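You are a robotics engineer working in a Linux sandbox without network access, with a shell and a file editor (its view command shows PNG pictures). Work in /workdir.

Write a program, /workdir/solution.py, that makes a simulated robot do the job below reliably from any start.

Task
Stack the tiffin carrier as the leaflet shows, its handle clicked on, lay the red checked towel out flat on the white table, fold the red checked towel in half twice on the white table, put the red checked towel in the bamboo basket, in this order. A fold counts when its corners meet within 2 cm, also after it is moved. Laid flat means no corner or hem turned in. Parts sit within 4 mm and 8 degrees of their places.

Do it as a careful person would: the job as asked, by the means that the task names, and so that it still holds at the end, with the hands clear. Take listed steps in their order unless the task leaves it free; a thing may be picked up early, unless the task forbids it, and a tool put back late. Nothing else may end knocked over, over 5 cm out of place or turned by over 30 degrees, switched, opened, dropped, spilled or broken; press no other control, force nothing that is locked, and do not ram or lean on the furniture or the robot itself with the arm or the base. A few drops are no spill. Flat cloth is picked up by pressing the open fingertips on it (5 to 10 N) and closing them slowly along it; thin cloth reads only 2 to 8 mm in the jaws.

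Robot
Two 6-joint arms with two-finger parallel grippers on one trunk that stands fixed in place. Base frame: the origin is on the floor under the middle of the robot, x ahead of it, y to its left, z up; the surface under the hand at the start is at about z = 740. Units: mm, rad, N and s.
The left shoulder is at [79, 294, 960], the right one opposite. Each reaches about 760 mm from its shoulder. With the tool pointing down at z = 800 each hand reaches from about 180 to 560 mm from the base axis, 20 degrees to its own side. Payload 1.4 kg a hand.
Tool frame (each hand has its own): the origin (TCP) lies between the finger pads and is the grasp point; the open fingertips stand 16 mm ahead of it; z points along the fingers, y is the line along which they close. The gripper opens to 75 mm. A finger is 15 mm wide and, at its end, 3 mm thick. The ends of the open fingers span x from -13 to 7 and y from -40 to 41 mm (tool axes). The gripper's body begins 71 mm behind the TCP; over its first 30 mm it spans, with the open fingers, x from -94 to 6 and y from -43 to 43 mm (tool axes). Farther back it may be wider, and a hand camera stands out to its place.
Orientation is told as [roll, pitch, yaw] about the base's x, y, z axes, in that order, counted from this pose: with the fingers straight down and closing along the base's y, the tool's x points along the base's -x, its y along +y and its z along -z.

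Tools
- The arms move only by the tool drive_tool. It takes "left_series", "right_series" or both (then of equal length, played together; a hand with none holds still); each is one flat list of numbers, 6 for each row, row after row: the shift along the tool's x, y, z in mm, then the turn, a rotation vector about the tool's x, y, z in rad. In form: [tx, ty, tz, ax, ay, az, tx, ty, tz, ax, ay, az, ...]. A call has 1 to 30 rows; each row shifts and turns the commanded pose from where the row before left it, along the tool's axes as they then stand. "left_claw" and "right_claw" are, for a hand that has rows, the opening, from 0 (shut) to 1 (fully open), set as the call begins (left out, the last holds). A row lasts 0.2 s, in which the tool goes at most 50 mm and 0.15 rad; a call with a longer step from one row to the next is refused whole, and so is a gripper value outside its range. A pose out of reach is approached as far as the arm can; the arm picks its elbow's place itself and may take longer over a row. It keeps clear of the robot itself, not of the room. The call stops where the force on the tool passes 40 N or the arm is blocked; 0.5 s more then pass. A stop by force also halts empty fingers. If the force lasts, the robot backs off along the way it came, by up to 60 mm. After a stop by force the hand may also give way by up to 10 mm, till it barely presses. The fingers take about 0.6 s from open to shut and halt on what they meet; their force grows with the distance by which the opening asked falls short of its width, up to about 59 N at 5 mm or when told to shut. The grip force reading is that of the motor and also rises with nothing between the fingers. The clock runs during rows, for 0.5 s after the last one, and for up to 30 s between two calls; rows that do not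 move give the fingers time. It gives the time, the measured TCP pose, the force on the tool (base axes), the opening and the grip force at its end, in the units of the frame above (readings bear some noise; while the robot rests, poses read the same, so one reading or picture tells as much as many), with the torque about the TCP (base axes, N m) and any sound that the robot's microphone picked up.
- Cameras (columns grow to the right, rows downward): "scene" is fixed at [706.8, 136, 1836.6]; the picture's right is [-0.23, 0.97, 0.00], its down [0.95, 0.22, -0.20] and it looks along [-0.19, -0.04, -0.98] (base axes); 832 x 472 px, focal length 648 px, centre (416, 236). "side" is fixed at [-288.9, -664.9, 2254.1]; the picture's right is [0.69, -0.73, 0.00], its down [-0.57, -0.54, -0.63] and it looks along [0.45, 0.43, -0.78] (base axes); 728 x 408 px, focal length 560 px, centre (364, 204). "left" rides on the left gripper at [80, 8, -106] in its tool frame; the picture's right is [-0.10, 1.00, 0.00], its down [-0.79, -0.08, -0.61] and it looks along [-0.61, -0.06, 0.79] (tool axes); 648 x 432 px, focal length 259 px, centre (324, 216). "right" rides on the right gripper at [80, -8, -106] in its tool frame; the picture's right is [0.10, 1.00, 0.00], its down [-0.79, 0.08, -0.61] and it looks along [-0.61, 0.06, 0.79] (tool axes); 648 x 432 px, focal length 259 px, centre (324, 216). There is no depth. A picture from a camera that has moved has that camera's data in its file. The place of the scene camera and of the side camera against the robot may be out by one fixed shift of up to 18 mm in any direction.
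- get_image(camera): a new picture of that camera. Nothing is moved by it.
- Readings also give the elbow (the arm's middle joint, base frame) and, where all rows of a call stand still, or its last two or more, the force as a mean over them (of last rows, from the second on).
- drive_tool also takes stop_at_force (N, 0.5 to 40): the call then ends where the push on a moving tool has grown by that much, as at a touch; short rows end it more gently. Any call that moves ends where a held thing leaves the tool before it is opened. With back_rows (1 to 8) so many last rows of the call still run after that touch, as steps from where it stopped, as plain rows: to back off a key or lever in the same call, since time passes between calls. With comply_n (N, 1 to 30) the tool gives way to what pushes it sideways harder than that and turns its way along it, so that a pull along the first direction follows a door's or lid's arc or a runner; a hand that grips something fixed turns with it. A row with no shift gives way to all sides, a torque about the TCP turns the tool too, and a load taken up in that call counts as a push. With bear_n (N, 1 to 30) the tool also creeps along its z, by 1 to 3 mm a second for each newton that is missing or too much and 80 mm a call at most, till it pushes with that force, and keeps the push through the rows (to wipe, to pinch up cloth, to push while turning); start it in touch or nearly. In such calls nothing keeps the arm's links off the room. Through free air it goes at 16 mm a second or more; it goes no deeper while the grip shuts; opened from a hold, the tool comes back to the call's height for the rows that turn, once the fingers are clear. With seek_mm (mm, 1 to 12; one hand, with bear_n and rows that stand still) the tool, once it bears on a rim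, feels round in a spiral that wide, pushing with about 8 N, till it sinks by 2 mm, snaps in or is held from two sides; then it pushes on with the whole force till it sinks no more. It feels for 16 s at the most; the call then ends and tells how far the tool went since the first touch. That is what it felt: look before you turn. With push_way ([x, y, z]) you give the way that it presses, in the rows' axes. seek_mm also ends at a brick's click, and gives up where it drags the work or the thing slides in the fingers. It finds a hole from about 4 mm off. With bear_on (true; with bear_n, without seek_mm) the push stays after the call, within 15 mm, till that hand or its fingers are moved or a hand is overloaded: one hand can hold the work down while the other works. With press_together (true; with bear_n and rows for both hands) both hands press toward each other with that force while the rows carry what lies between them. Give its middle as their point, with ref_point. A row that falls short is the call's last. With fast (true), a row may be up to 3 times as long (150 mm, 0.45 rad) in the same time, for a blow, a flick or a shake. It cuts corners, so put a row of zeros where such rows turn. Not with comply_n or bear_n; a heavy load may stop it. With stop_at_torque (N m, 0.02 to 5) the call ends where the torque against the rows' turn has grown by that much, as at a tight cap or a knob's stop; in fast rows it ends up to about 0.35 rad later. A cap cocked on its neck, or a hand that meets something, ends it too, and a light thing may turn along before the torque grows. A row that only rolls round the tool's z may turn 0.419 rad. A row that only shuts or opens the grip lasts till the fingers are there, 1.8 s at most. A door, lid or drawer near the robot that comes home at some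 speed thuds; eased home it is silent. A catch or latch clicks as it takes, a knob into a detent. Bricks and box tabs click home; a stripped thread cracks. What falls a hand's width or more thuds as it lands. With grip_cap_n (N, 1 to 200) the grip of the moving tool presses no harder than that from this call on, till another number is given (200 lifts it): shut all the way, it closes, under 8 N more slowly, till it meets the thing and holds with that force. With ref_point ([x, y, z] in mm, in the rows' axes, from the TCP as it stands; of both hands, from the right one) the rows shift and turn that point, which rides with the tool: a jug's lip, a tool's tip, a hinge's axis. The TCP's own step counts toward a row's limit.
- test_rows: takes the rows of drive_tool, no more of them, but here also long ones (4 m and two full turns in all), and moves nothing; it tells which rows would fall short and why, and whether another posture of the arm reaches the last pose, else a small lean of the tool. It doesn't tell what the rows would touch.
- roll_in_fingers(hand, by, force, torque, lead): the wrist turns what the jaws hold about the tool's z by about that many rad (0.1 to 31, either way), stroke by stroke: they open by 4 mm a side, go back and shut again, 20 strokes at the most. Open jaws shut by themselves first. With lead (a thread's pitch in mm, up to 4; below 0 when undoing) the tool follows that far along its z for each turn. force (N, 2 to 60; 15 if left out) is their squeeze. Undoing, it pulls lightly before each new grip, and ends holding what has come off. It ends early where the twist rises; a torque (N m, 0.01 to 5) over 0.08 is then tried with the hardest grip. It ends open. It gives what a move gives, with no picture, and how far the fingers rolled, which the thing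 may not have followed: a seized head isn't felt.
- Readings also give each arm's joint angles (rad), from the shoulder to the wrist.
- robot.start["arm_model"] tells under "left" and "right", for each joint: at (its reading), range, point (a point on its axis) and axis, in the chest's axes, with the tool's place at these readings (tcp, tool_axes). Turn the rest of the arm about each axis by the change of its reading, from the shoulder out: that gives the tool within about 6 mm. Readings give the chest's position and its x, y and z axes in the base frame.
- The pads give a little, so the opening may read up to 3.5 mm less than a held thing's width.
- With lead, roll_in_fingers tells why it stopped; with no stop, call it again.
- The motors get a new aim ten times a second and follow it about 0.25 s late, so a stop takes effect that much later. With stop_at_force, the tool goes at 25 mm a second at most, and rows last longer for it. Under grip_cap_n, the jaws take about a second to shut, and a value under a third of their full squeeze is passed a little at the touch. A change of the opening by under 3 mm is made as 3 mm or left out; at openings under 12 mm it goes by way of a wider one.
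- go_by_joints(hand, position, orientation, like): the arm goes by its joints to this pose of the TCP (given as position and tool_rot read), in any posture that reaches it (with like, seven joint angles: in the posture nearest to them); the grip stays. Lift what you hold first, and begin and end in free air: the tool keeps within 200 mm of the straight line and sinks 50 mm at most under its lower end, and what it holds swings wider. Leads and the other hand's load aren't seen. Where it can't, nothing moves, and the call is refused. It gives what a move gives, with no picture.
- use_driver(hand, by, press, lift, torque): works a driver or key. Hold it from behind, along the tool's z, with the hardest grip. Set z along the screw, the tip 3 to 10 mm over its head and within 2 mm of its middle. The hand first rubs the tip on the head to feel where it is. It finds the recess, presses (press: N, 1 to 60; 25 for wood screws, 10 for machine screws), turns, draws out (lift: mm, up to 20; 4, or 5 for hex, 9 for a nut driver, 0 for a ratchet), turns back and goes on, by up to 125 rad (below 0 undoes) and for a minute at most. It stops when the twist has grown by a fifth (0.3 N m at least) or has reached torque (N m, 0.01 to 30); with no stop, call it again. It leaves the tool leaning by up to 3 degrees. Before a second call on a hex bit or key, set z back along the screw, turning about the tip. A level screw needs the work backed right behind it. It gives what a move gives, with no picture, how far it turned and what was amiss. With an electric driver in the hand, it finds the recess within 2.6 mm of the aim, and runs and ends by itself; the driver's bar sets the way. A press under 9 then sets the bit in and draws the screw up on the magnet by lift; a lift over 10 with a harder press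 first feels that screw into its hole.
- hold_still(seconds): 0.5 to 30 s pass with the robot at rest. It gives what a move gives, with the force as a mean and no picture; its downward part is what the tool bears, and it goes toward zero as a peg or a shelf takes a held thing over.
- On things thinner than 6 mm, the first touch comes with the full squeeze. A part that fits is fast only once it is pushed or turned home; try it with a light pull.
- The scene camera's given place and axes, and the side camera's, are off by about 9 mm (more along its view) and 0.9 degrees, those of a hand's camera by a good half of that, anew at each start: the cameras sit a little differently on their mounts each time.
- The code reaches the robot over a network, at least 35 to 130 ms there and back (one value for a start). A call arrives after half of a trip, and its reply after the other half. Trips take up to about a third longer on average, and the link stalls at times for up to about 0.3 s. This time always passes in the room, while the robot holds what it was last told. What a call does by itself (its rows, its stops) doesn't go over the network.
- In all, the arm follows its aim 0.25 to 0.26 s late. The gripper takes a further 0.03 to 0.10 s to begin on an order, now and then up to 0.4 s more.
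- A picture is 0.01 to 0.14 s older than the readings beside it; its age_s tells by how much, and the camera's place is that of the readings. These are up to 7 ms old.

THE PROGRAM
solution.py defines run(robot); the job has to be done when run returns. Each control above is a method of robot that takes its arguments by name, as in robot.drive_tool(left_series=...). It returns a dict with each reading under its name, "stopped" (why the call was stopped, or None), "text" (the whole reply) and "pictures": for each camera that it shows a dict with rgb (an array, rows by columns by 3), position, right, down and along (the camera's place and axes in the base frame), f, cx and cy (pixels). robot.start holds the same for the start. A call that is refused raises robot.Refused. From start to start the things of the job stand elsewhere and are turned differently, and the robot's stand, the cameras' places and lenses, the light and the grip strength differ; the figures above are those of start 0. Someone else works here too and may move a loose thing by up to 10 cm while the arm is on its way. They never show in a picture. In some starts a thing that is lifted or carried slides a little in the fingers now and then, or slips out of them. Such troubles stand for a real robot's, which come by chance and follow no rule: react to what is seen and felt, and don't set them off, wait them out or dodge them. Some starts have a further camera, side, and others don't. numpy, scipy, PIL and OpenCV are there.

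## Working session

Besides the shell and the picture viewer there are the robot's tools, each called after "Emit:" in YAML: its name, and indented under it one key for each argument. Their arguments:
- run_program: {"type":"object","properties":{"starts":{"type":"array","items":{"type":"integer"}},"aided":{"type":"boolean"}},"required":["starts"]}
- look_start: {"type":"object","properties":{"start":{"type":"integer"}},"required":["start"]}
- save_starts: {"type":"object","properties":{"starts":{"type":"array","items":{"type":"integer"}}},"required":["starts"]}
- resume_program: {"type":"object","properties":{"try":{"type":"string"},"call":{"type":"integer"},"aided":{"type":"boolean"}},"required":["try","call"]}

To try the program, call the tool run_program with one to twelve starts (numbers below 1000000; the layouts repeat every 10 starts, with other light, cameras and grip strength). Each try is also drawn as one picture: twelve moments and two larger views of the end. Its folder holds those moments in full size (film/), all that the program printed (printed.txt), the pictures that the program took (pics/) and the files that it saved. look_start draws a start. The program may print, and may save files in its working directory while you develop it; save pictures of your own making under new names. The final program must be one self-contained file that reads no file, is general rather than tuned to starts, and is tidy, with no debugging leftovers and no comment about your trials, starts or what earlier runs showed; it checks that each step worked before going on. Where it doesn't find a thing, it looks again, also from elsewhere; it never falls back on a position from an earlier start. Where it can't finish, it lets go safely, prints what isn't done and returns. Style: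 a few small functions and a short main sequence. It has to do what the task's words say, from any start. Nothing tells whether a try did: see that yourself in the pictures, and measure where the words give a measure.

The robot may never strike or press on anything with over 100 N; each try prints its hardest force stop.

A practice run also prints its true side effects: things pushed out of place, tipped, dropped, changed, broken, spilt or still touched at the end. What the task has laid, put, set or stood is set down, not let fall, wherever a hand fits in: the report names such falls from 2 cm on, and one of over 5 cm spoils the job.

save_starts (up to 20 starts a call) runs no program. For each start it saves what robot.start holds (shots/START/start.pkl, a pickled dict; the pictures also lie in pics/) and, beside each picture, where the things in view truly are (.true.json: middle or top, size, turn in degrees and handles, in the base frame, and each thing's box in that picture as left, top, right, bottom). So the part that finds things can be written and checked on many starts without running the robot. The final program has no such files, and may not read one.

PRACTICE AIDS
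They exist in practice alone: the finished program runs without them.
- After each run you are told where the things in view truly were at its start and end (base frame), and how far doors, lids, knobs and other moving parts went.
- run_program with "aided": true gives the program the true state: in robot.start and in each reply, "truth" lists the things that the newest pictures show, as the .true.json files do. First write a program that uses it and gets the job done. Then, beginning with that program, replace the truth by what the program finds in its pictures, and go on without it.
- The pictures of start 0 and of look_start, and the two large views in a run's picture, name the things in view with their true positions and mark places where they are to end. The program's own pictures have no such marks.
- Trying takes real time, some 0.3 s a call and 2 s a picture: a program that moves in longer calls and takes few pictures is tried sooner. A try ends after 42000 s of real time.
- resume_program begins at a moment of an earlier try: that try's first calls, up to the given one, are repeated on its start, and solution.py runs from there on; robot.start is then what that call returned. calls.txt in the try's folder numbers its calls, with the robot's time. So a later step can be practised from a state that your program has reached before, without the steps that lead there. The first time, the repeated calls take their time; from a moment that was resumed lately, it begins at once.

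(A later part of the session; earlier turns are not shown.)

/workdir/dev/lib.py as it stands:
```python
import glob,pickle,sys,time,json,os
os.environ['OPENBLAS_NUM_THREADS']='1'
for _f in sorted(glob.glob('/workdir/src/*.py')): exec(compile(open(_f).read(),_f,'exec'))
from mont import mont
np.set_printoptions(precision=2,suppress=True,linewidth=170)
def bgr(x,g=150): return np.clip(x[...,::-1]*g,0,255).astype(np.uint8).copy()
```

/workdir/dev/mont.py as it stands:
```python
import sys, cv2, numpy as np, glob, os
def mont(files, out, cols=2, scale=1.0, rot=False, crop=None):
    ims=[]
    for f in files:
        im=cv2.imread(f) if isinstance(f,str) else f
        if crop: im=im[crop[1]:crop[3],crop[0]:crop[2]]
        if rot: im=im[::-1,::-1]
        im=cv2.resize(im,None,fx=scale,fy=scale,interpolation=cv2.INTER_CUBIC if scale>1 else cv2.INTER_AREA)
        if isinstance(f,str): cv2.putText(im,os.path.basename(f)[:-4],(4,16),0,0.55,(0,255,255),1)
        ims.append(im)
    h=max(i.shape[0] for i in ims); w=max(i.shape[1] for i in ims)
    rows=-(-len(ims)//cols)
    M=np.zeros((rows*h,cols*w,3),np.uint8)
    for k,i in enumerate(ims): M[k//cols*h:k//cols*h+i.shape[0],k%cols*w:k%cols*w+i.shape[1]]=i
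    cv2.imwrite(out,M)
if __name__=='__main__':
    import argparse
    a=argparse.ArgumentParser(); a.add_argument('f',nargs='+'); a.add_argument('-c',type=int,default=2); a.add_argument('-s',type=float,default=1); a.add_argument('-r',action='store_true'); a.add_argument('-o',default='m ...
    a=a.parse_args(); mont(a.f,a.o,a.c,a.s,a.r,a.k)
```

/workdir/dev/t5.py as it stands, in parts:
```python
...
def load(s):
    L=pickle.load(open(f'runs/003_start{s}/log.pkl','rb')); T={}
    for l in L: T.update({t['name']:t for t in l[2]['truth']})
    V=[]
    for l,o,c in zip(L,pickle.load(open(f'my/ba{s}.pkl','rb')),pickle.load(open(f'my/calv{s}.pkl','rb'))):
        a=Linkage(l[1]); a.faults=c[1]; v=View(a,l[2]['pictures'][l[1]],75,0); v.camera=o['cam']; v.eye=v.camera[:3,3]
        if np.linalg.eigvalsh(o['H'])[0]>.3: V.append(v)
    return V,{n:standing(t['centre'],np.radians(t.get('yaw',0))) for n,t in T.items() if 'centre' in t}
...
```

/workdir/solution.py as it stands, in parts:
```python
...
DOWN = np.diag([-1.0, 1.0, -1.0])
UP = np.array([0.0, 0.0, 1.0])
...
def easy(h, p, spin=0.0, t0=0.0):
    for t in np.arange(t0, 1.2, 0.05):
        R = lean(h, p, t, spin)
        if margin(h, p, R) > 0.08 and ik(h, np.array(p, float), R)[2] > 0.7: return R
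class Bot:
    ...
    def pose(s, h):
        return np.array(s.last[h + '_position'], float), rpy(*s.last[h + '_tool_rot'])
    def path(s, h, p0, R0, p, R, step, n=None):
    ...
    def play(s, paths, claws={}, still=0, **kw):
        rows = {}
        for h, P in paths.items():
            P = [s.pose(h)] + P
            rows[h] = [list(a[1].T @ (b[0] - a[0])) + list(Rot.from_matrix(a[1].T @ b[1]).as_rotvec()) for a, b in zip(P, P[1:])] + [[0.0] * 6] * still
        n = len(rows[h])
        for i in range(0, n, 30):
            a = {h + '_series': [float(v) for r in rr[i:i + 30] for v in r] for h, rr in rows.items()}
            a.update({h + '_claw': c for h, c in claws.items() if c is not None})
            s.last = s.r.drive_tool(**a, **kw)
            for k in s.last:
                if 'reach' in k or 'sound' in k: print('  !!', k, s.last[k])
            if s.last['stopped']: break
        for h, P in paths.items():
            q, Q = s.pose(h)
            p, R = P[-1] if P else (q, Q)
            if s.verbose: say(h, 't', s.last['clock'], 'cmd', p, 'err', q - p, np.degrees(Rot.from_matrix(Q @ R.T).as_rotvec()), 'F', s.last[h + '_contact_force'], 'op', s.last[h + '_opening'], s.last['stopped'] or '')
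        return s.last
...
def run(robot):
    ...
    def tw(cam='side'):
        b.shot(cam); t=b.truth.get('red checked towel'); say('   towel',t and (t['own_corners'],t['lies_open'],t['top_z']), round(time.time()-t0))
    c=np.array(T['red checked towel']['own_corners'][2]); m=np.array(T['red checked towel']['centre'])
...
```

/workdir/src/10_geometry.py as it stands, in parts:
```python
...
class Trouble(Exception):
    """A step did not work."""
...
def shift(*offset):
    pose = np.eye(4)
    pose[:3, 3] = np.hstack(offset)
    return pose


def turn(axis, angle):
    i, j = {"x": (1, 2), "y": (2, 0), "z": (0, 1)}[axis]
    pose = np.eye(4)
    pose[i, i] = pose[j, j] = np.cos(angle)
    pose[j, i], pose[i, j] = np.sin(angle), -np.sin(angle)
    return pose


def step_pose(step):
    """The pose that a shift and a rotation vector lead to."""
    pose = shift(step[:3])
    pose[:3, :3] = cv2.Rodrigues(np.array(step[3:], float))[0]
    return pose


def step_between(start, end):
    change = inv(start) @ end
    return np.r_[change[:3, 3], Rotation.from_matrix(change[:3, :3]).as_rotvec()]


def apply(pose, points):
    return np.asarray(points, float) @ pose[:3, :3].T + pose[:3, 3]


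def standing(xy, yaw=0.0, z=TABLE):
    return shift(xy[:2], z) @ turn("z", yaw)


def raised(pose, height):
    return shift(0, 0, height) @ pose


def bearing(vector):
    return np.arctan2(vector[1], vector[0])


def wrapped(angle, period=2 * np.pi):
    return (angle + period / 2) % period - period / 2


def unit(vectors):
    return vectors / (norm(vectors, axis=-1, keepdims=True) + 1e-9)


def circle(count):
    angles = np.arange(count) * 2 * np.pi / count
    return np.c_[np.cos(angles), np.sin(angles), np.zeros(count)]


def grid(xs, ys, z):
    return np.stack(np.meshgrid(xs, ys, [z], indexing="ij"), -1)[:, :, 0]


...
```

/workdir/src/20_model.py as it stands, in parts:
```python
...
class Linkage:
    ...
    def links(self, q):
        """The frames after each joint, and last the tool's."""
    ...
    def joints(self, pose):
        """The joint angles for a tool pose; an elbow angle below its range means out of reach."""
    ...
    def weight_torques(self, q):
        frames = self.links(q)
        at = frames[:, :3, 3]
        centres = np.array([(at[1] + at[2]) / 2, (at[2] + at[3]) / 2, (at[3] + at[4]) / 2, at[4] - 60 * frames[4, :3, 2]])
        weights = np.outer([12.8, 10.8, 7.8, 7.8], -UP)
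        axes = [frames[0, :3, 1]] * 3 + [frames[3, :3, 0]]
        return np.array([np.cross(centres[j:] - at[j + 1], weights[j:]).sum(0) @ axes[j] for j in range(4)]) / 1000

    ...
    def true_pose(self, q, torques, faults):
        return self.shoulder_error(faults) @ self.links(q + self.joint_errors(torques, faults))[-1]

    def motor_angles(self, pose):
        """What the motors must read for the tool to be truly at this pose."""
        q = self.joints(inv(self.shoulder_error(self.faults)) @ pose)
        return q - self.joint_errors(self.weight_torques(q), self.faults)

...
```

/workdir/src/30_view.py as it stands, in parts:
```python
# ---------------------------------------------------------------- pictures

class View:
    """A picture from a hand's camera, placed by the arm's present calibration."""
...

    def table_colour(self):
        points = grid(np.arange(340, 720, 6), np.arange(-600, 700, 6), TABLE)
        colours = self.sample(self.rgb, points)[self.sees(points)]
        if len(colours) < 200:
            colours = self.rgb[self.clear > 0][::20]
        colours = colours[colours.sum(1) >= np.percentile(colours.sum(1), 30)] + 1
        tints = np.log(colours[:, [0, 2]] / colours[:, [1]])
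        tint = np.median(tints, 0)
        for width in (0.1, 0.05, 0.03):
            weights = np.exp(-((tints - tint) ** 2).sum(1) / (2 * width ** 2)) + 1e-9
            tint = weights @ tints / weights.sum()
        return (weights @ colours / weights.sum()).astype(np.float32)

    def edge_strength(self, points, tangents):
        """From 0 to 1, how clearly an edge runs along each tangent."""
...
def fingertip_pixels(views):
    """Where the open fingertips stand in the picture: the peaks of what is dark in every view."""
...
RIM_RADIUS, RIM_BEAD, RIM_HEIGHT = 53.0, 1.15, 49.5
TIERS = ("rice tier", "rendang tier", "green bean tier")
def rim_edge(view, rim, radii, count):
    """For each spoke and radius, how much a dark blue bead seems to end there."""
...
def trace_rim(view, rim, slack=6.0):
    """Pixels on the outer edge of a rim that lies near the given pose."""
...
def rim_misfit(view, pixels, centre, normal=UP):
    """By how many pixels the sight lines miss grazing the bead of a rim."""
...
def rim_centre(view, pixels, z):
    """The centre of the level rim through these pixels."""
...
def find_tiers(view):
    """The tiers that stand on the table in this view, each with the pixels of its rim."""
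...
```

View /workdir/my/a.png

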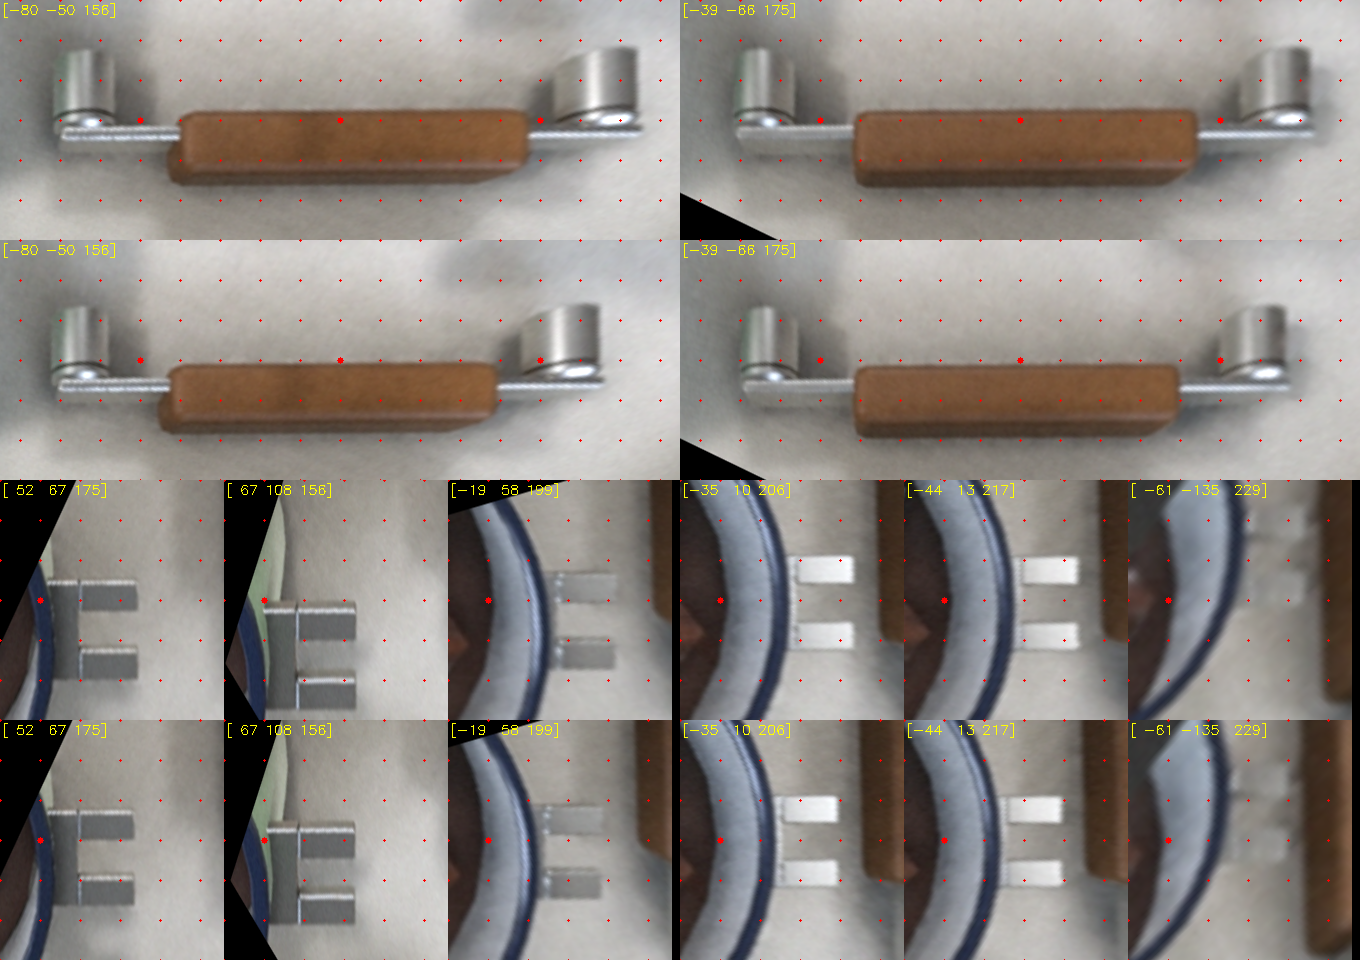

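View /workdir/my/b.png

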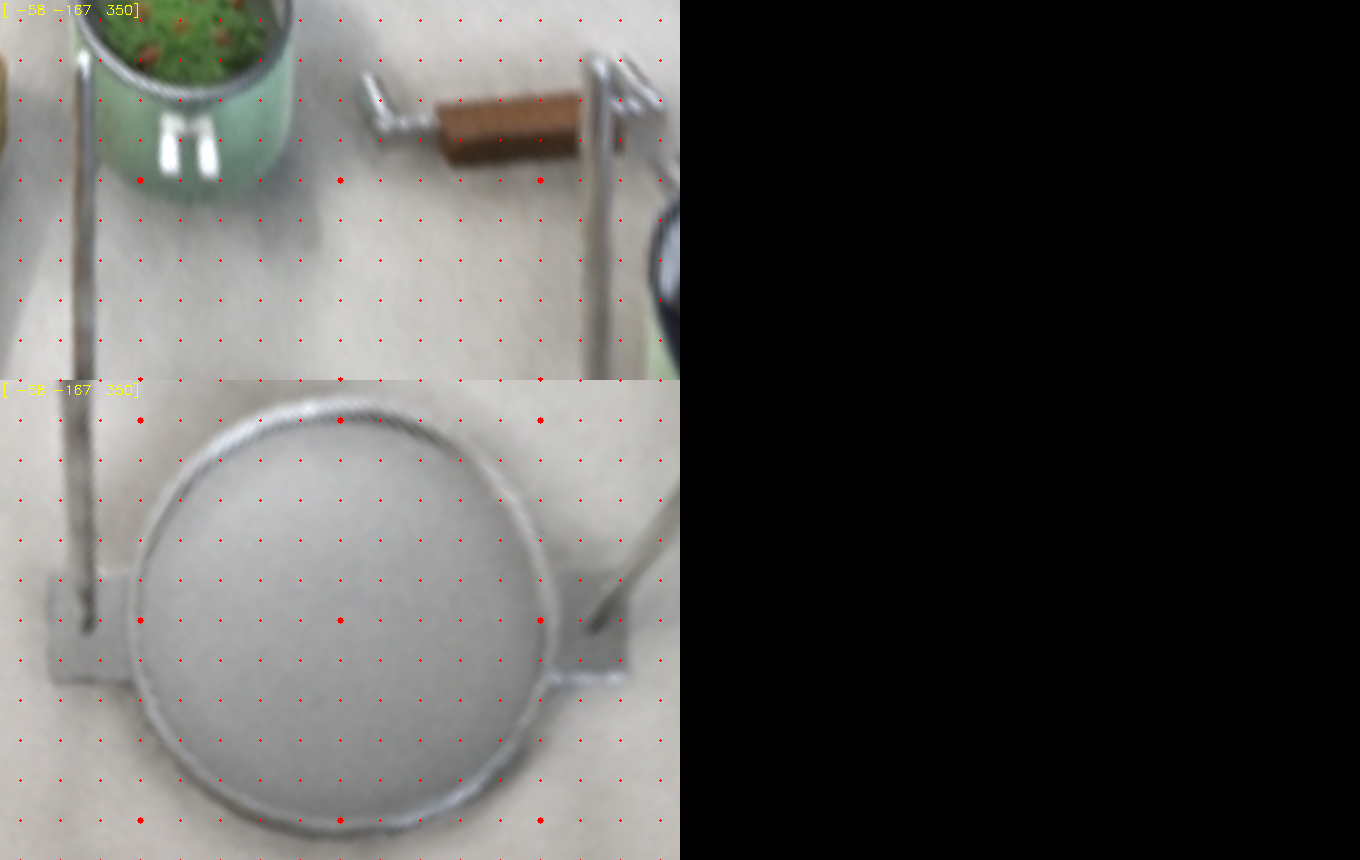

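```bash
cd /workdir
cat > src/40_arm.py <<'EOF'
# ---------------------------------------------------------------- moving

class Arm(Linkage):
    """One arm of the robot. All poses given to it and told by it are true ones."""

    def __init__(self, rig, name):
        super().__init__(name)
        self.rig = rig
        self.play = np.zeros(6)
        self.angles = self.joints(self.read_pose())
        self.boxes = np.array([[[-94, -48, -130], [10, 48, -62]],                                   # gripper body
                               [[-110, -65, -280], [20, 65, -130]],                                 # wrist
                               [[0, -14, -150], [80, 14, -105]],                                    # camera stalk
                               [[66, 8 * self.side - 17, -132], [104, 8 * self.side + 17, -92]]])   # camera

    def reading(self, what):
        return self.rig.readings[f"{self.name}_{what}"]

    def read_pose(self):
        roll, pitch, yaw = self.reading("tool_rot")
        return shift(self.reading("position")) @ turn("z", yaw) @ turn("y", pitch) @ turn("x", roll) @ DOWN

    def follow(self):
        angles = self.joints(self.read_pose())
        self.play = np.clip(self.play - (angles - self.angles), -PLAY, PLAY)
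        self.angles = angles

    @property
    def pose(self):
        return self.true_pose(self.angles + self.play, self.weight_torques(self.angles + self.faults[:6]), self.faults)

    @property
    def opening(self):
        return self.reading("opening")

    def line(self, start, end, pace=40.0, count=0):
        """Poses along the straight way; a wide turn goes round the side that the wrist allows."""
        yaw = (self.joints(end) - self.joints(start))[[0, 5]].sum()
        yaw += wrapped(bearing((end @ inv(start))[:2, :2].ravel() @ [[1, 0], [0, -1], [0, 1], [1, 0]]) - yaw)
        rest = step_between(start, turn("z", -yaw) @ end)[3:]
        way = end[:3, 3] - start[:3, 3]
        count = max(count, 1 + int(norm(way) / pace), 1 + int((abs(yaw) + norm(rest)) / 0.135))
        poses = []
        for part in np.arange(1, count + 1) / count:
            pose = turn("z", yaw * part) @ start @ step_pose(np.r_[0, 0, 0, rest * part])
            pose[:3, 3] = start[:3, 3] + way * part
            poses.append(pose)
        return poses

    def through(self, poses, pace=40.0):
        return [pose for start, end in zip(poses, poses[1:]) for pose in self.line(start, end, pace)]

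    def rows(self, path):
        poses = [self.read_pose()] + [self.links(self.motor_angles(pose) - self.play)[-1] for pose in path]
        return [step_between(start, end) for start, end in zip(poses, poses[1:])]

    def clearance(self, pose, obstacles):
        """The gap between the hand, fingers aside, and the obstacles or the table."""
        middles, halves = self.boxes.mean(1), np.diff(self.boxes, axis=1)[:, 0] / 2
        gaps = np.maximum(abs(apply(inv(pose), obstacles)[:, None] - middles) - halves, 0)
        lowest = apply(pose, middles)[:, 2] - halves @ abs(pose[2, :3])
        return min(norm(gaps, axis=-1).min(initial=999), lowest.min() - TABLE + 12)

    def run(self, path, claw=None, still=0, **options):
        return self.rig.drive({self: path}, claw, still, **options)

    def move(self, pose, pace=40.0, within=None, **options):
        """Go straight to a pose; with `within`, correct the soft joints' error down to that many mm."""
        self.run(self.line(self.pose, pose, pace), **options)
        if within:
            self.settle(pose, within)

    def settle(self, pose, within):
        for attempt in range(8):
            error = step_between(self.pose, pose)
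            if norm(error[:3]) < within and norm(error[3:]) * 100 < within:
                return
            self.run(self.line(self.pose, self.pose @ step_pose(error * (1.0 if attempt < 3 else 0.6))))

    def grip(self, opening, still=3, **options):
        return self.run([], opening, still, **options)

    def look(self):
        picture = self.rig.robot.get_image(camera=self.name)["pictures"][self.name]
        return View(self, picture, self.opening, self.play)


class Rig:
    """The robot with its two arms."""

    def __init__(self, robot):
        self.robot, self.readings, self.sounds = robot, robot.start, []
        self.left, self.right = self.arms = Arm(self, "left"), Arm(self, "right")

    def drive(self, paths, claw=None, still=0, **options):
        """Play paths of equal length, one for each arm named. `claw` is an opening in mm."""
        if any(arm.leeway(pose) < -0.03 for arm, path in paths.items() for pose in path):
            raise Trouble("a move is out of reach")
        rows = {arm: arm.rows(path) + [np.zeros(6)] * still for arm, path in paths.items()}
        for first in range(0, max(map(len, rows.values())), 30):
            for arm in rows:
                options[f"{arm.name}_series"] = np.ravel(rows[arm][first:first + 30]).tolist()
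                if claw is not None:
                    options[f"{arm.name}_claw"] = claw / 75
            self.readings = self.robot.drive_tool(**options)
            self.sounds += [str(value) for key, value in self.readings.items() if "sound" in key]
            for arm in self.arms:
                arm.follow()
            if self.readings["stopped"]:
                break
        return self.readings["stopped"]


def is_free(arm, path, obstacles, gap=8.0):
    return all(arm.leeway(pose) > 0.02 and arm.clearance(pose, obstacles) > gap for pose in path)


def route(arm, start, end, obstacles, load=()):
    """A way on which the hand, its fingertips and the points of its load pass above the obstacles."""
    points = np.vstack([TIP + [0, -40, 0], TIP, TIP + [0, 40, 0], *load])

    def passes(pose):
        offsets = apply(pose, points)[:, None] - obstacles
        return not ((norm(offsets[..., :2], axis=-1) < 22) & (offsets[..., 2] < 12)).any()

    def lifted(pose, height, inward):
        pull = unit((arm.base - pose[:3, 3])[:2]) * inward
        return shift(pull, max(0, height - pose[2, 3])) @ pose

    gap = min(10, arm.clearance(start, obstacles) - 1, arm.clearance(end, obstacles) - 1)
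    detours = sorted(itertools.product((0, 110, 170, 215, 250), (0, 40, 90, 150), (0, 40, 90, 150)), key=sum)
    for height, first, second in detours:
        corners = [lifted(start, TABLE + height, first), lifted(end, TABLE + height, second)]
        corners = [c for c, near in zip(corners, (start, end)) if not np.allclose(c, near)]
        if is_free(arm, corners, obstacles, gap):
            fine = arm.through([start, *corners, end], 15)
            if all(map(passes, fine[1:-1])) and is_free(arm, fine, obstacles, gap):
                return arm.through([start, *corners, end], 30 if len(load) else 45)
    return None


def travel(arm, pose, obstacles, load=(), claw=None, within=None):
    path = route(arm, arm.pose, pose, obstacles, load)
    if path is None:
        raise Trouble(f"the {arm.name} hand finds no free way")
    if arm.run(path, claw):
        raise Trouble(f"the {arm.name} hand was stopped on its way")
    if within:
        arm.settle(pose, within)


EOF
cat > src/50_parts.py <<'EOF'
# ---------------------------------------------------------------- finding the carrier's parts

ROD_OFFSET, ROD_HEIGHT, ROD_RADIUS = 64.0, 182.0, 3.0
FRAME_FLOOR, TIER_PITCH, LUG_HEIGHT = 4.0, 48.0, 39.0


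def strokes(*lines, spacing=2.0):
    """Points and tangents along straight lines."""
    points = [np.linspace(a, b, 2 + int(norm(np.subtract(b, a)) / spacing))[1:-1] for a, b in lines]
    tangents = [np.tile(unit(np.subtract(b, a)), (len(p), 1)) for (a, b), p in zip(lines, points)]
    return np.stack([np.vstack(points), np.vstack(tangents)])


def hoop(radius, height, count=48):
    return np.stack([circle(count) * radius + height * UP, np.cross(UP, circle(count))])


def both_ends(outline):
    return np.hstack([outline, outline * [-1, -1, 1]])


LUGS = both_ends(strokes(*[((58, y, LUG_HEIGHT), (74, y, LUG_HEIGHT)) for y in (-11.6, -4.7, 4.7, 11.6)],
                         *[((73, 4 * s, LUG_HEIGHT), (73, 12 * s, LUG_HEIGHT)) for s in (-1, 1)]))
TABS = both_ends(strokes(((54, -14, 3), (73, -14, 3)), ((54, 14, 3), (73, 14, 3)), ((73, -14, 3), (73, 14, 3)), spacing=4))


def outline_score(view, poses, outline):
    """How well an outline lies on the picture's edges, for one pose or a stack of them."""
    points, tangents = (part @ poses[..., :3, :3].swapaxes(-1, -2) for part in outline)
    return view.edge_strength(points + poses[..., None, :3, 3], tangents).mean(-1)


def tube_score(view, poses, axis, radius):
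    """The same for the two flanks of round bars along the given strokes."""
    points, tangents = (part @ poses[..., :3, :3].swapaxes(-1, -2) for part in axis)
    points = points + poses[..., None, :3, 3]
    flank = radius * unit(np.cross(tangents, points - view.eye))
    one, other = view.edge_strength(points + flank, tangents), view.edge_strength(points - flank, tangents)
    return ((one + other) / 4 + np.sqrt(one * other) / 2).mean(-1)


def best_pose(score, pose, spans, rounds=4, count=5):
    """Search ever finer grids of steps round a pose; spans are half widths for the six parts of a step."""
    for _ in range(rounds):
        steps = np.array(list(itertools.product(*[np.linspace(-s, s, count) if s else [0] for s in spans])))
        poses = pose @ np.array([step_pose(step) for step in steps[norm(steps, axis=1).argsort()]])
        scores = score(poses)
        pose, spans = poses[scores.argmax()], np.multiply(spans, 2.2 / count)
    return pose, scores.max()


def tier_pose(views, centre):
    """The pose of a tier on the table, its x along the lugs."""
    poses = np.array([standing(centre, yaw) for yaw in np.radians(np.arange(0, 180, 0.5))])
    return poses[sum(outline_score(view, poses, LUGS) for view in views).argmax()]


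def stack_top(count):
    """The height of the top rim over the frame's foot, with so many tiers in it."""
    return FRAME_FLOOR + (count - 1) * TIER_PITCH + RIM_HEIGHT


def frame_score(views, poses, count):
    rods = both_ends(strokes(((ROD_OFFSET, 0, 10 + count * TIER_PITCH), (ROD_OFFSET, 0, ROD_HEIGHT)), spacing=6 - count))
    base = np.hstack([hoop(54, stack_top(count))] if count else [hoop(54, 4), hoop(50.5, 5), TABS])
    return sum(tube_score(view, poses, rods, ROD_RADIUS) + outline_score(view, poses, base) for view in views) / len(views)


def find_frame(views, count, near=None):
    """The frame's pose, its x through the rods, and how well it fits the views."""
    def score(poses):
        return frame_score(views, poses, count)

    if near is not None:
        return best_pose(score, near, (6, 6, 0, 0, 0, 0.1), count=7)
    places = grid(np.arange(240, 620, 3.0), np.arange(0, 560, 3.0), TABLE)
    ring = hoop(54, stack_top(count), 24) if count else hoop(52.5, 4, 24)
    votes = sum(view.edge_strength(places[:, :, None] + ring[0], ring[1]).mean(-1) for view in views)
    found = []
    for _ in range(12):
        _, _, _, (column, row) = cv2.minMaxLoc(votes)
        cv2.circle(votes, (column, row), 5, 0, -1)
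        poses = np.array([standing(places[row, column], yaw) for yaw in np.radians(np.arange(0, 180, 1.5))])
        found.append(best_pose(score, poses[score(poses).argmax()], (3, 3, 0, 0, 0, 0.04)))
    return max(found, key=lambda item: item[1])


def fit_held_tier(view, guess):
    """The pose of the tier in the hand; None if it is not there."""
    radii = np.array([RIM_RADIUS + RIM_BEAD])
    lift = shift(0, 0, RIM_HEIGHT)
    grip = inv(view.tool) @ guess @ lift
    tool, _ = best_pose(lambda tools: rim_edge(view, tools @ grip, radii, 36).mean((-1, -2)), view.tool, (6, 0, 6, 0.12, 0.16, 0.08), 3)
    rim = tool @ grip
    for slack in (4.0, 2.5):
        pixels = trace_rim(view, rim, slack)
        if len(pixels) < 35:
            return None

        def misfit(step):
            pose = rim @ step_pose(np.r_[step, 0])
            return rim_misfit(view, pixels, pose[:3, 3], pose[:3, 2])

        rim = rim @ step_pose(np.r_[least_squares(misfit, np.zeros(5), loss="cauchy", f_scale=0.6).x, 0])
    return best_pose(lambda poses: outline_score(view, poses, LUGS), rim @ inv(lift), (0, 0, 0, 0, 0, 0.35), 2, 71)[0]


EOF
cat > src/60_tiffin.py <<'EOF'
# ---------------------------------------------------------------- what stands where

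class Scene:
    """What is known of the things on the table."""

    def __init__(self, rig):
        self.rig = rig
        self.sightings, self.fingertips = [], []
        self.tiers, self.stacked, self.frame = {}, 0, None

    def obstacles(self, without=None):
        points = [apply(pose, circle(16) * 58 + 52 * UP) for name, pose in self.tiers.items() if name != without]
        if self.frame is not None:
            points.append(apply(self.frame, [(x, 0, z) for x in (-ROD_OFFSET, ROD_OFFSET) for z in np.linspace(0, ROD_HEIGHT, 13)]))
            points += [apply(self.frame, circle(16) * 54 + stack_top(level + 1) * UP) for level in range(self.stacked)]
        return np.vstack(points + [np.zeros((0, 3))])


def survey(scene):
    """Look over the table from several postures, calibrate both arms by it and find the tiers and the frame."""
    left, right = scene.rig.arms
    rounds = ((right, ((400, -190, 0, 0), (400, -110, 1.0, -0.3), (430, -90, -1.2, 0.3), (300, -130, 0.5, 0.3), (430, -130, 0.3, 0))),
              (left, ((360, 300, 0, 0), (420, 330, -1.2, 0.3), (400, 120, -0.6, 0), (410, 160, 1.7, -0.35),
                      (300, 130, 0.4, -0.3), (420, 140, 0.4, 0.2))))
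    park(left)
    for arm, postures in rounds:
        views = []
        for x, y, spin, roll in postures:
            arm.move(arm.easy((x, y, TABLE + (250 if arm is left else 190)), spin, roll))
            views.append(arm.look())
        scene.sightings += [(view, {}) for view in views]
        scene.fingertips.append((views[0], fingertip_pixels(views)))
        if arm is right:
            park(right)
    for _ in range(2):
        scene.sightings = [(view, find_tiers(view)) for view, _ in scene.sightings]
        calibrate(scene.rig.arms, scene.sightings, scene.fingertips)
    for name in TIERS:
        locate_tier(scene, name)
    scene.frame, _ = find_frame(views, 0)


def park(arm):
    if arm.pose[2, 3] < TABLE + 230:
        arm.move(arm.easy(np.r_[arm.pose[:2, 3], TABLE + 250], arm.angles[5]))
    arm.move(arm.easy((280, 400 * arm.side, TABLE + 250)))


def locate_tier(scene, name):
    """Update a tier's pose from its newest sighting and the earlier ones that agree with it."""
    seen = [(view, rim_centre(view, tiers[name], TABLE + RIM_HEIGHT)) for view, tiers in scene.sightings if name in tiers]
    if seen:
        centre = seen[-1][1]
        scene.tiers[name] = tier_pose([view for view, place in seen if norm(place - centre) < 3], centre)


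# ---------------------------------------------------------------- stacking the tiers

TIER_BODY = np.vstack([circle(16) * 52, circle(6) * 25, [[70, 0, 36], [-70, 0, 36]]])
OVER_RODS = ROD_HEIGHT + 18


def beside(tier, grip):
    """Where a held tier waits so that the camera sees the place that it is bound for."""
    return shift(-115 * unit((tier @ grip - tier)[:2, 3]), 0) @ tier


def plan_tier(scene, name):
    """A grip on the tier's wall that suits both its place and the frame: the tier's pose and the tool's in its axes."""
    arm, obstacles, options = scene.rig.left, scene.obstacles(name), []
    seat = raised(scene.frame, FRAME_FLOOR + scene.stacked * TIER_PITCH)
    for side, slant, lean, taken, put in itertools.product((1, -1), (0.17, 0.26, 0.45, 0.7), (0, 0.15, 0.3, 0.45, 0.6), (0, np.pi), (0, np.pi)):
        grip = turn("z", side * slant) @ shift(0, 51 * side, RIM_HEIGHT - 16) @ turn("y", -lean) @ DOWN @ shift(-TIP)
        start, end = scene.tiers[name] @ turn("z", taken), seat @ turn("z", put)
        over = raised(scene.frame, OVER_RODS) @ turn("z", put)
        poses = [pose @ grip for pose in (start, raised(start, 70), beside(over, grip), over, raised(end, 50), end)]
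        leeway, gap = min(map(arm.leeway, poses)), min(arm.clearance(pose, obstacles) for pose in poses)
        if leeway > 0.04 and gap > 7:
            options.append((min(leeway, 0.25) + min(gap, 18) / 60 - 0.2 * abs(lean - 0.2) - 0.1 * slant, start, grip, poses))
    for _, start, grip, poses in sorted(options, key=lambda option: -option[0])[:12]:
        if route(arm, poses[1], poses[2], obstacles, apply(inv(grip), TIER_BODY)):
            return start, grip, poses[3] @ inv(grip)
    raise Trouble(f"no grip on the {name} is within reach")


def sight_tier(scene, name):
    """Look again from where the hand is. True if the tier still stands where it was thought to."""
    view, before = scene.rig.left.look(), scene.tiers[name]
    found = {key: pixels for key, pixels in find_tiers(view).items() if key in scene.tiers}
    scene.sightings.append((view, found))
    if name not in found:
        raise Trouble(f"the {name} is not in sight")
    locate_tier(scene, name)
    return norm(scene.tiers[name][:2, 3] - before[:2, 3]) < 6


def same_way(pose, like):
    """A pose, or the one half a turn from it, whichever is turned more like the other."""
    return pose if pose[:2, 0] @ like[:2, 0] > 0 else pose @ turn("z", np.pi)


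def take_tier(scene, name):
    arm = scene.rig.left
    start, grip, over = plan_tier(scene, name)
    travel(arm, raised(start @ grip, 70), scene.obstacles(), claw=26, within=3)
    for height in (26, 0):
        if not sight_tier(scene, name):
            raise Trouble(f"the {name} has been moved")
        start = same_way(scene.tiers[name], start)
        arm.move(raised(start @ grip, height), pace=15, within=1.5)
    arm.grip(0)
    arm.move(raised(start @ grip, 70), pace=15, within=4)
    return grip, over


def held_tier(view, grip):
    """The grip as the picture shows it; the tier is then blanked out of the picture."""
    pose = fit_held_tier(view, view.tool @ inv(grip))
    if pose is None:
        raise Trouble("the tier is not in the hand")
    view.blank(apply(pose, np.vstack([circle(24) * 54, circle(24) * 56 + 52 * UP])))
    return inv(pose) @ view.tool


def stack_tier(scene, name):
    arm = scene.rig.left
    grip, over = take_tier(scene, name)
    note('nominal', grip)
    grip = held_tier(arm.look(), grip)
    note('held', grip)
    calibrate([arm], scene.sightings, scene.fingertips)
    travel(arm, beside(over, grip) @ grip, scene.obstacles(name), apply(inv(grip), TIER_BODY))
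    views = []
    for height in (OVER_RODS, ROD_HEIGHT - LUG_HEIGHT + 12):
        views.append(arm.look())
        grip = held_tier(views[-1], grip)
        note('held', grip)
        scene.frame, fit = find_frame(views, scene.stacked, same_way(scene.frame, over))
        note('frame', scene.frame, fit)
        arm.move(raised(scene.frame, height) @ grip, pace=25, within=3 if height == OVER_RODS else 0.8)
    arm.look()
    seat = FRAME_FLOOR + scene.stacked * TIER_PITCH
    for height in [ROD_HEIGHT - LUG_HEIGHT - 8] + list(np.linspace(ROD_HEIGHT - LUG_HEIGHT - 25, seat + 8, 3)) + [seat - 5, seat - 5]:
        arm.move(raised(scene.frame, height) @ grip, pace=10)
        note('down', height, inv(scene.frame) @ arm.pose @ inv(grip))
    note('held', held_tier(arm.look(), grip))
    arm.grip(14)
    arm.look()
    arm.move(raised(scene.frame, seat + 30) @ grip, pace=15, within=2)
    arm.move(raised(scene.frame, OVER_RODS) @ grip, pace=25)
    arm.look()
    del scene.tiers[name]
    scene.stacked += 1


EOF
cat > src/90_main.py <<'EOF'
def run(robot):
    scene = Scene(Rig(robot))
    survey(scene)
    note('survey', scene.frame, *scene.tiers.values())
    for name in TIERS:
        stack_tier(scene, name)
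EOF
python3 - <<'EOF'
s=open('/workdir/src/30_view.py').read()
s=s.replace('''    def table_colour(self):''','''    def blank(self, points):
        """Disregard the part of the picture that a held thing with these outer points covers."""
        cv2.fillConvexPoly(self.clear, cv2.convexHull(self.pixels(points).astype(np.int32)), 0)
        self.slope *= self.clear[..., None]

    def table_colour(self):''')
open('/workdir/src/30_view.py','w').write(s)
EOF
cat > dev/debug.py <<'EOF'


# ==== development only ====
import pickle as _pk, time as _time, traceback as _tb, os as _os, re as _re
np.set_printoptions(precision=1, suppress=True, linewidth=200)
def _fmt(x):
    if isinstance(x, np.ndarray) and x.shape == (4, 4):
        R = x[:3, :3] if x[2, 2] > 0 else x[:3, :3] @ DOWN[:3, :3]
        return '<%.1f %.1f %.1f | y%.1f p%.1f r%.1f>' % (*x[:3, 3], *Rotation.from_matrix(R).as_euler('ZYX', degrees=True))
    if isinstance(x, (float, np.floating)): return '%.2f' % x
    if isinstance(x, np.ndarray): return str(np.round(x, 1).tolist()).replace(' ', '')
    if isinstance(x, (list, tuple)): return '(' + ' '.join(map(_fmt, x)) + ')'
    return str(x)
def note(*a):
    with open('log.txt', 'a') as f: print(*map(_fmt, a), file=f)
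class _Spy:
    def __init__(s, robot):
        s.r = robot; s.start = robot.start; s.Refused = robot.Refused; s.n = 0; s.seen = {}; s.truth = {}; s.tell(robot.start)
    def tell(s, r):
        for t in r.get('truth', []):
            s.truth[t['name']] = t
            d = (t.get('centre'), t.get('yaw'), t.get('tilt')) if 'own_corners' not in t else (np.array(t['own_corners']).astype(int).tolist(), t['lies_open'], t['top_z'])
            if d[0] and s.seen.get(t['name']) != d: s.seen[t['name']] = d; note('      TRUE', t['name'], str(d).replace('.0', '').replace(' ', ''))
    def get_image(s, **k):
        r = s.r.get_image(**k); s.n += 1; s.last = r; s.tell(r); return r
    def drive_tool(s, **k):
        r = s.r.drive_tool(**k); s.n += 1
        for h in ('left', 'right'):
            if h + '_series' in k:
                note('   .', s.n, h[0], 't%.0f' % r['clock'], 'n%d' % (len(k[h + '_series']) // 6), np.array(r[h + '_position']), 'F', np.array(r[h + '_contact_force']), 'op', r[h + '_opening'], *[f'{a}={b}' for a, b in k.items() if 'series' not in a and 'claw' not in a])
        extra = {a: b for a, b in r.items() if b and not _re.match(r'(left|right)_|chest|clock|text|pictures|truth|.*joints allow', a)}
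        if extra: note('   !!', s.n, str(extra)[:330])
        s.tell(r); return r
    def __getattr__(s, a):
        s.n += 1; return getattr(s.r, a)
_look = Arm.look
def _look2(self):
    v = _look(self); r = self.rig.robot; v.n = r.n; _os.makedirs('v', exist_ok=True)
    P = dict(r.last['pictures'][self.name]); P['rgb'] = cv2.imencode('.png', P['rgb'])[1]
    _pk.dump((self.name, P, self.opening, self.play, self.faults, dict(r.truth)), open('v/%03d.pkl' % r.n, 'wb')); note('   look', r.n, self.name); return v
Arm.look = _look2
_cal = calibrate
def calibrate(arms, *a):
    t = _time.time(); _cal(arms, *a)
    for arm in arms: note('   cal', arm.name, np.degrees(arm.faults[:6]), arm.faults[10:13], arm.faults[16:19], '%.1fs' % (_time.time() - t), ''.join(str(len(d)) for v, d in a[0] if v.arm is arm))
_run = run
def run(robot):
    t = _time.time()
    try: _run(_Spy(robot))
    except Exception: note(_tb.format_exc()); print(_tb.format_exc()[-200:])
    note('real', _time.time() - t)
EOF
cat > dev/build.sh <<'EOF'
#!/bin/bash
# build.sh [extra dev files placed before debug.py]
cd /workdir; cat src/*.py "$@" dev/debug.py > solution.py; python3 -m py_compile solution.py; rm -rf __pycache__
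EOF
cat >> dev/lib.py <<'EOF'
def note(*a): pass
class FakeRig:
    def __init__(s):
        s.readings=pickle.load(open('/workdir/shots/0/start.pkl','rb')); s.left,s.right=s.arms=Arm(s,'left'),Arm(s,'right')
def rundir(r,s=None): return sorted(glob.glob(f'/workdir/runs/{r:03d}_*'+('' if s is None else f'start{s}')))[0]
def getview(d,n,faults=None):
    h,P,op,play,fl,truth=pickle.load(open(f'{d}/v/{n:03d}.pkl','rb')); P['rgb']=cv2.imdecode(P['rgb'],1)
    a=getattr(FakeRig(),h); a.faults=fl if faults is None else faults[h]; v=View(a,P,op,play); v.truth=truth; v.n=n; v.raw=P['rgb'][...,::-1].copy(); return v
def looks(d): return sorted(int(os.path.basename(f)[:-4]) for f in glob.glob(d+'/v/*.pkl'))
def lab(im,t): cv2.putText(im,str(t),(4,18),0,.6,(0,255,255),2); return im
def dots(im,v,X,col=(0,255,255),k=1):
    for p in v.pixels(X).reshape(-1,2): cv2.circle(im,tuple(np.clip(np.round((p+.5)*k-.5),-99,9999).astype(int)),1,col,-1)
EOF
cat > dev/show.py <<'EOF'
# show.py run start n1 n2 ... [cN] [sF]
from lib import *
d=rundir(int(sys.argv[1]),sys.argv[2]); A=sys.argv[3:]
c=[int(a[1:]) for a in A if a[0]=='c'] or [3]; s=[float(a[1:]) for a in A if a[0]=='s'] or [.7]
N=[]
for a in A:
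    if a[0].isdigit(): N+=[n for n in looks(d) if int(a.split('-')[0])<=n<=int(a.split('-')[-1])]
mont([lab(getview(d,n).raw[:350].copy(),n) for n in N],'/workdir/my/a.png',c[0],s[0])
EOF
chmod +x dev/build.sh; dev/build.sh; df -h /workdir | tail -1
```

```text
/dev/vda        252G  1.7G   80G   3% /
```

Emit:
run_program:
  starts: [0,4]
  aided: true

```text
start 0: the program ran to its end; ended at 6 s after 5 calls; force stops 0; side effects: none; picture: runs/005_start0/film.png
truly, at the start (base frame, mm): tiffin frame middle [387.0, 261.0, 831.0], turned 100.0 degrees; rice tier middle [437.0, -59.0, 766.0], turned -166.0 degrees; rendang tier middle [420.0, 98.0, 766.0], turned 180.0 degrees; green bean tier middle [529.0, 249.0, 766.0], turned -93.0 degrees; tiffin lid middle [610.0, -94.0, 753.0], turned -92.0 degrees; tiffin handle middle [571.0, 60.0, 749.0], turned -96.0 degrees; red checked towel middle [499.0, -306.0, 760.0], its own corners [[603.0, -285.0, 746.0], [523.0, -346.0, 741.0], [386.0, -354.0, 741.0], [516.0, -252.0, 784.0]], 20% lying open; white table top [737.0, 240.0, 740.0], turned -90.0 degrees; towel basket top [535.0, 496.0, 744.0], turned -93.0 degrees; bamboo basket middle [535.0, 496.0, 757.0], turned -93.0 degrees
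truly, at the end (base frame, mm): tiffin frame middle [387.0, 261.0, 831.0], turned 100.0 degrees; rice tier middle [437.0, -59.0, 766.0], turned -166.0 degrees; rendang tier middle [420.0, 98.0, 766.0], turned 180.0 degrees; green bean tier middle [529.0, 249.0, 766.0], turned -93.0 degrees; tiffin lid middle [610.0, -94.0, 753.0], turned -92.0 degrees; tiffin handle middle [571.0, 60.0, 749.0], turned -96.0 degrees; red checked towel middle [499.0, -306.0, 760.0], its own corners [[603.0, -285.0, 746.0], [523.0, -346.0, 741.0], [386.0, -354.0, 741.0], [516.0, -252.0, 784.0]], 20% lying open; white table top [737.0, 240.0, 740.0], turned -90.0 degrees; towel basket top [535.0, 496.0, 744.0], turned -93.0 degrees; bamboo basket middle [535.0, 496.0, 757.0], turned -93.0 degrees
ptions)
           ~~~~~~~~~~~~~~^^^^^^^^^^^^^^^^^^^^^^^^^^^^^^^^^^^^^^
  File "solution.py", line 504, in drive
    raise Trouble("a move is out of reach")
<run_path>.Trouble: a move is out of reach

start 4: the program ran to its end; ended at 7 s after 6 calls; force stops 0; side effects: none; picture: runs/005_start4/film.png
truly, at the start (base frame, mm): tiffin frame middle [370.0, 300.0, 831.0], turned -90.0 degrees; rice tier middle [385.0, -10.0, 766.0], turned 180.0 degrees; rendang tier middle [397.0, 132.0, 766.0], turned 3.0 degrees; green bean tier middle [536.0, 322.0, 766.0], turned 177.0 degrees; tiffin lid middle [546.0, -29.0, 753.0], turned 178.0 degrees; tiffin handle middle [515.0, 167.0, 749.0], turned -86.0 degrees; red checked towel middle [442.0, -256.0, 762.0], its own corners [[532.0, -211.0, 754.0], [478.0, -286.0, 741.0], [331.0, -328.0, 741.0], [457.0, -193.0, 746.0]], 20% lying open; white table top [687.0, 290.0, 740.0], turned -90.0 degrees; towel basket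 top [441.0, 542.0, 744.0], turned -107.0 degrees; bamboo basket middle [441.0, 542.0, 757.0], turned -107.0 degrees
truly, at the end (base frame, mm): tiffin frame middle [370.0, 300.0, 831.0], turned -90.0 degrees; rice tier middle [385.0, -10.0, 766.0], turned 180.0 degrees; rendang tier middle [397.0, 132.0, 766.0], turned 3.0 degrees; green bean tier middle [536.0, 322.0, 766.0], turned 177.0 degrees; tiffin lid middle [546.0, -29.0, 753.0], turned 178.0 degrees; tiffin handle middle [515.0, 167.0, 749.0], turned -86.0 degrees; red checked towel middle [442.0, -256.0, 762.0], its own corners [[532.0, -211.0, 754.0], [478.0, -286.0, 741.0], [331.0, -328.0, 741.0], [457.0, -193.0, 746.0]], 20% lying open; white table top [687.0, 290.0, 740.0], turned -90.0 degrees; towel basket top [441.0, 542.0, 744.0], turned -107.0 degrees; bamboo basket middle [441.0, 542.0, 757.0], turned -107.0 degrees
ptions)
           ~~~~~~~~~~~~~~^^^^^^^^^^^^^^^^^^^^^^^^^^^^^^^^^^^^^^
  File "solution.py", line 504, in drive
    raise Trouble("a move is out of reach")
<run_path>.Trouble: a move is out of reach
```

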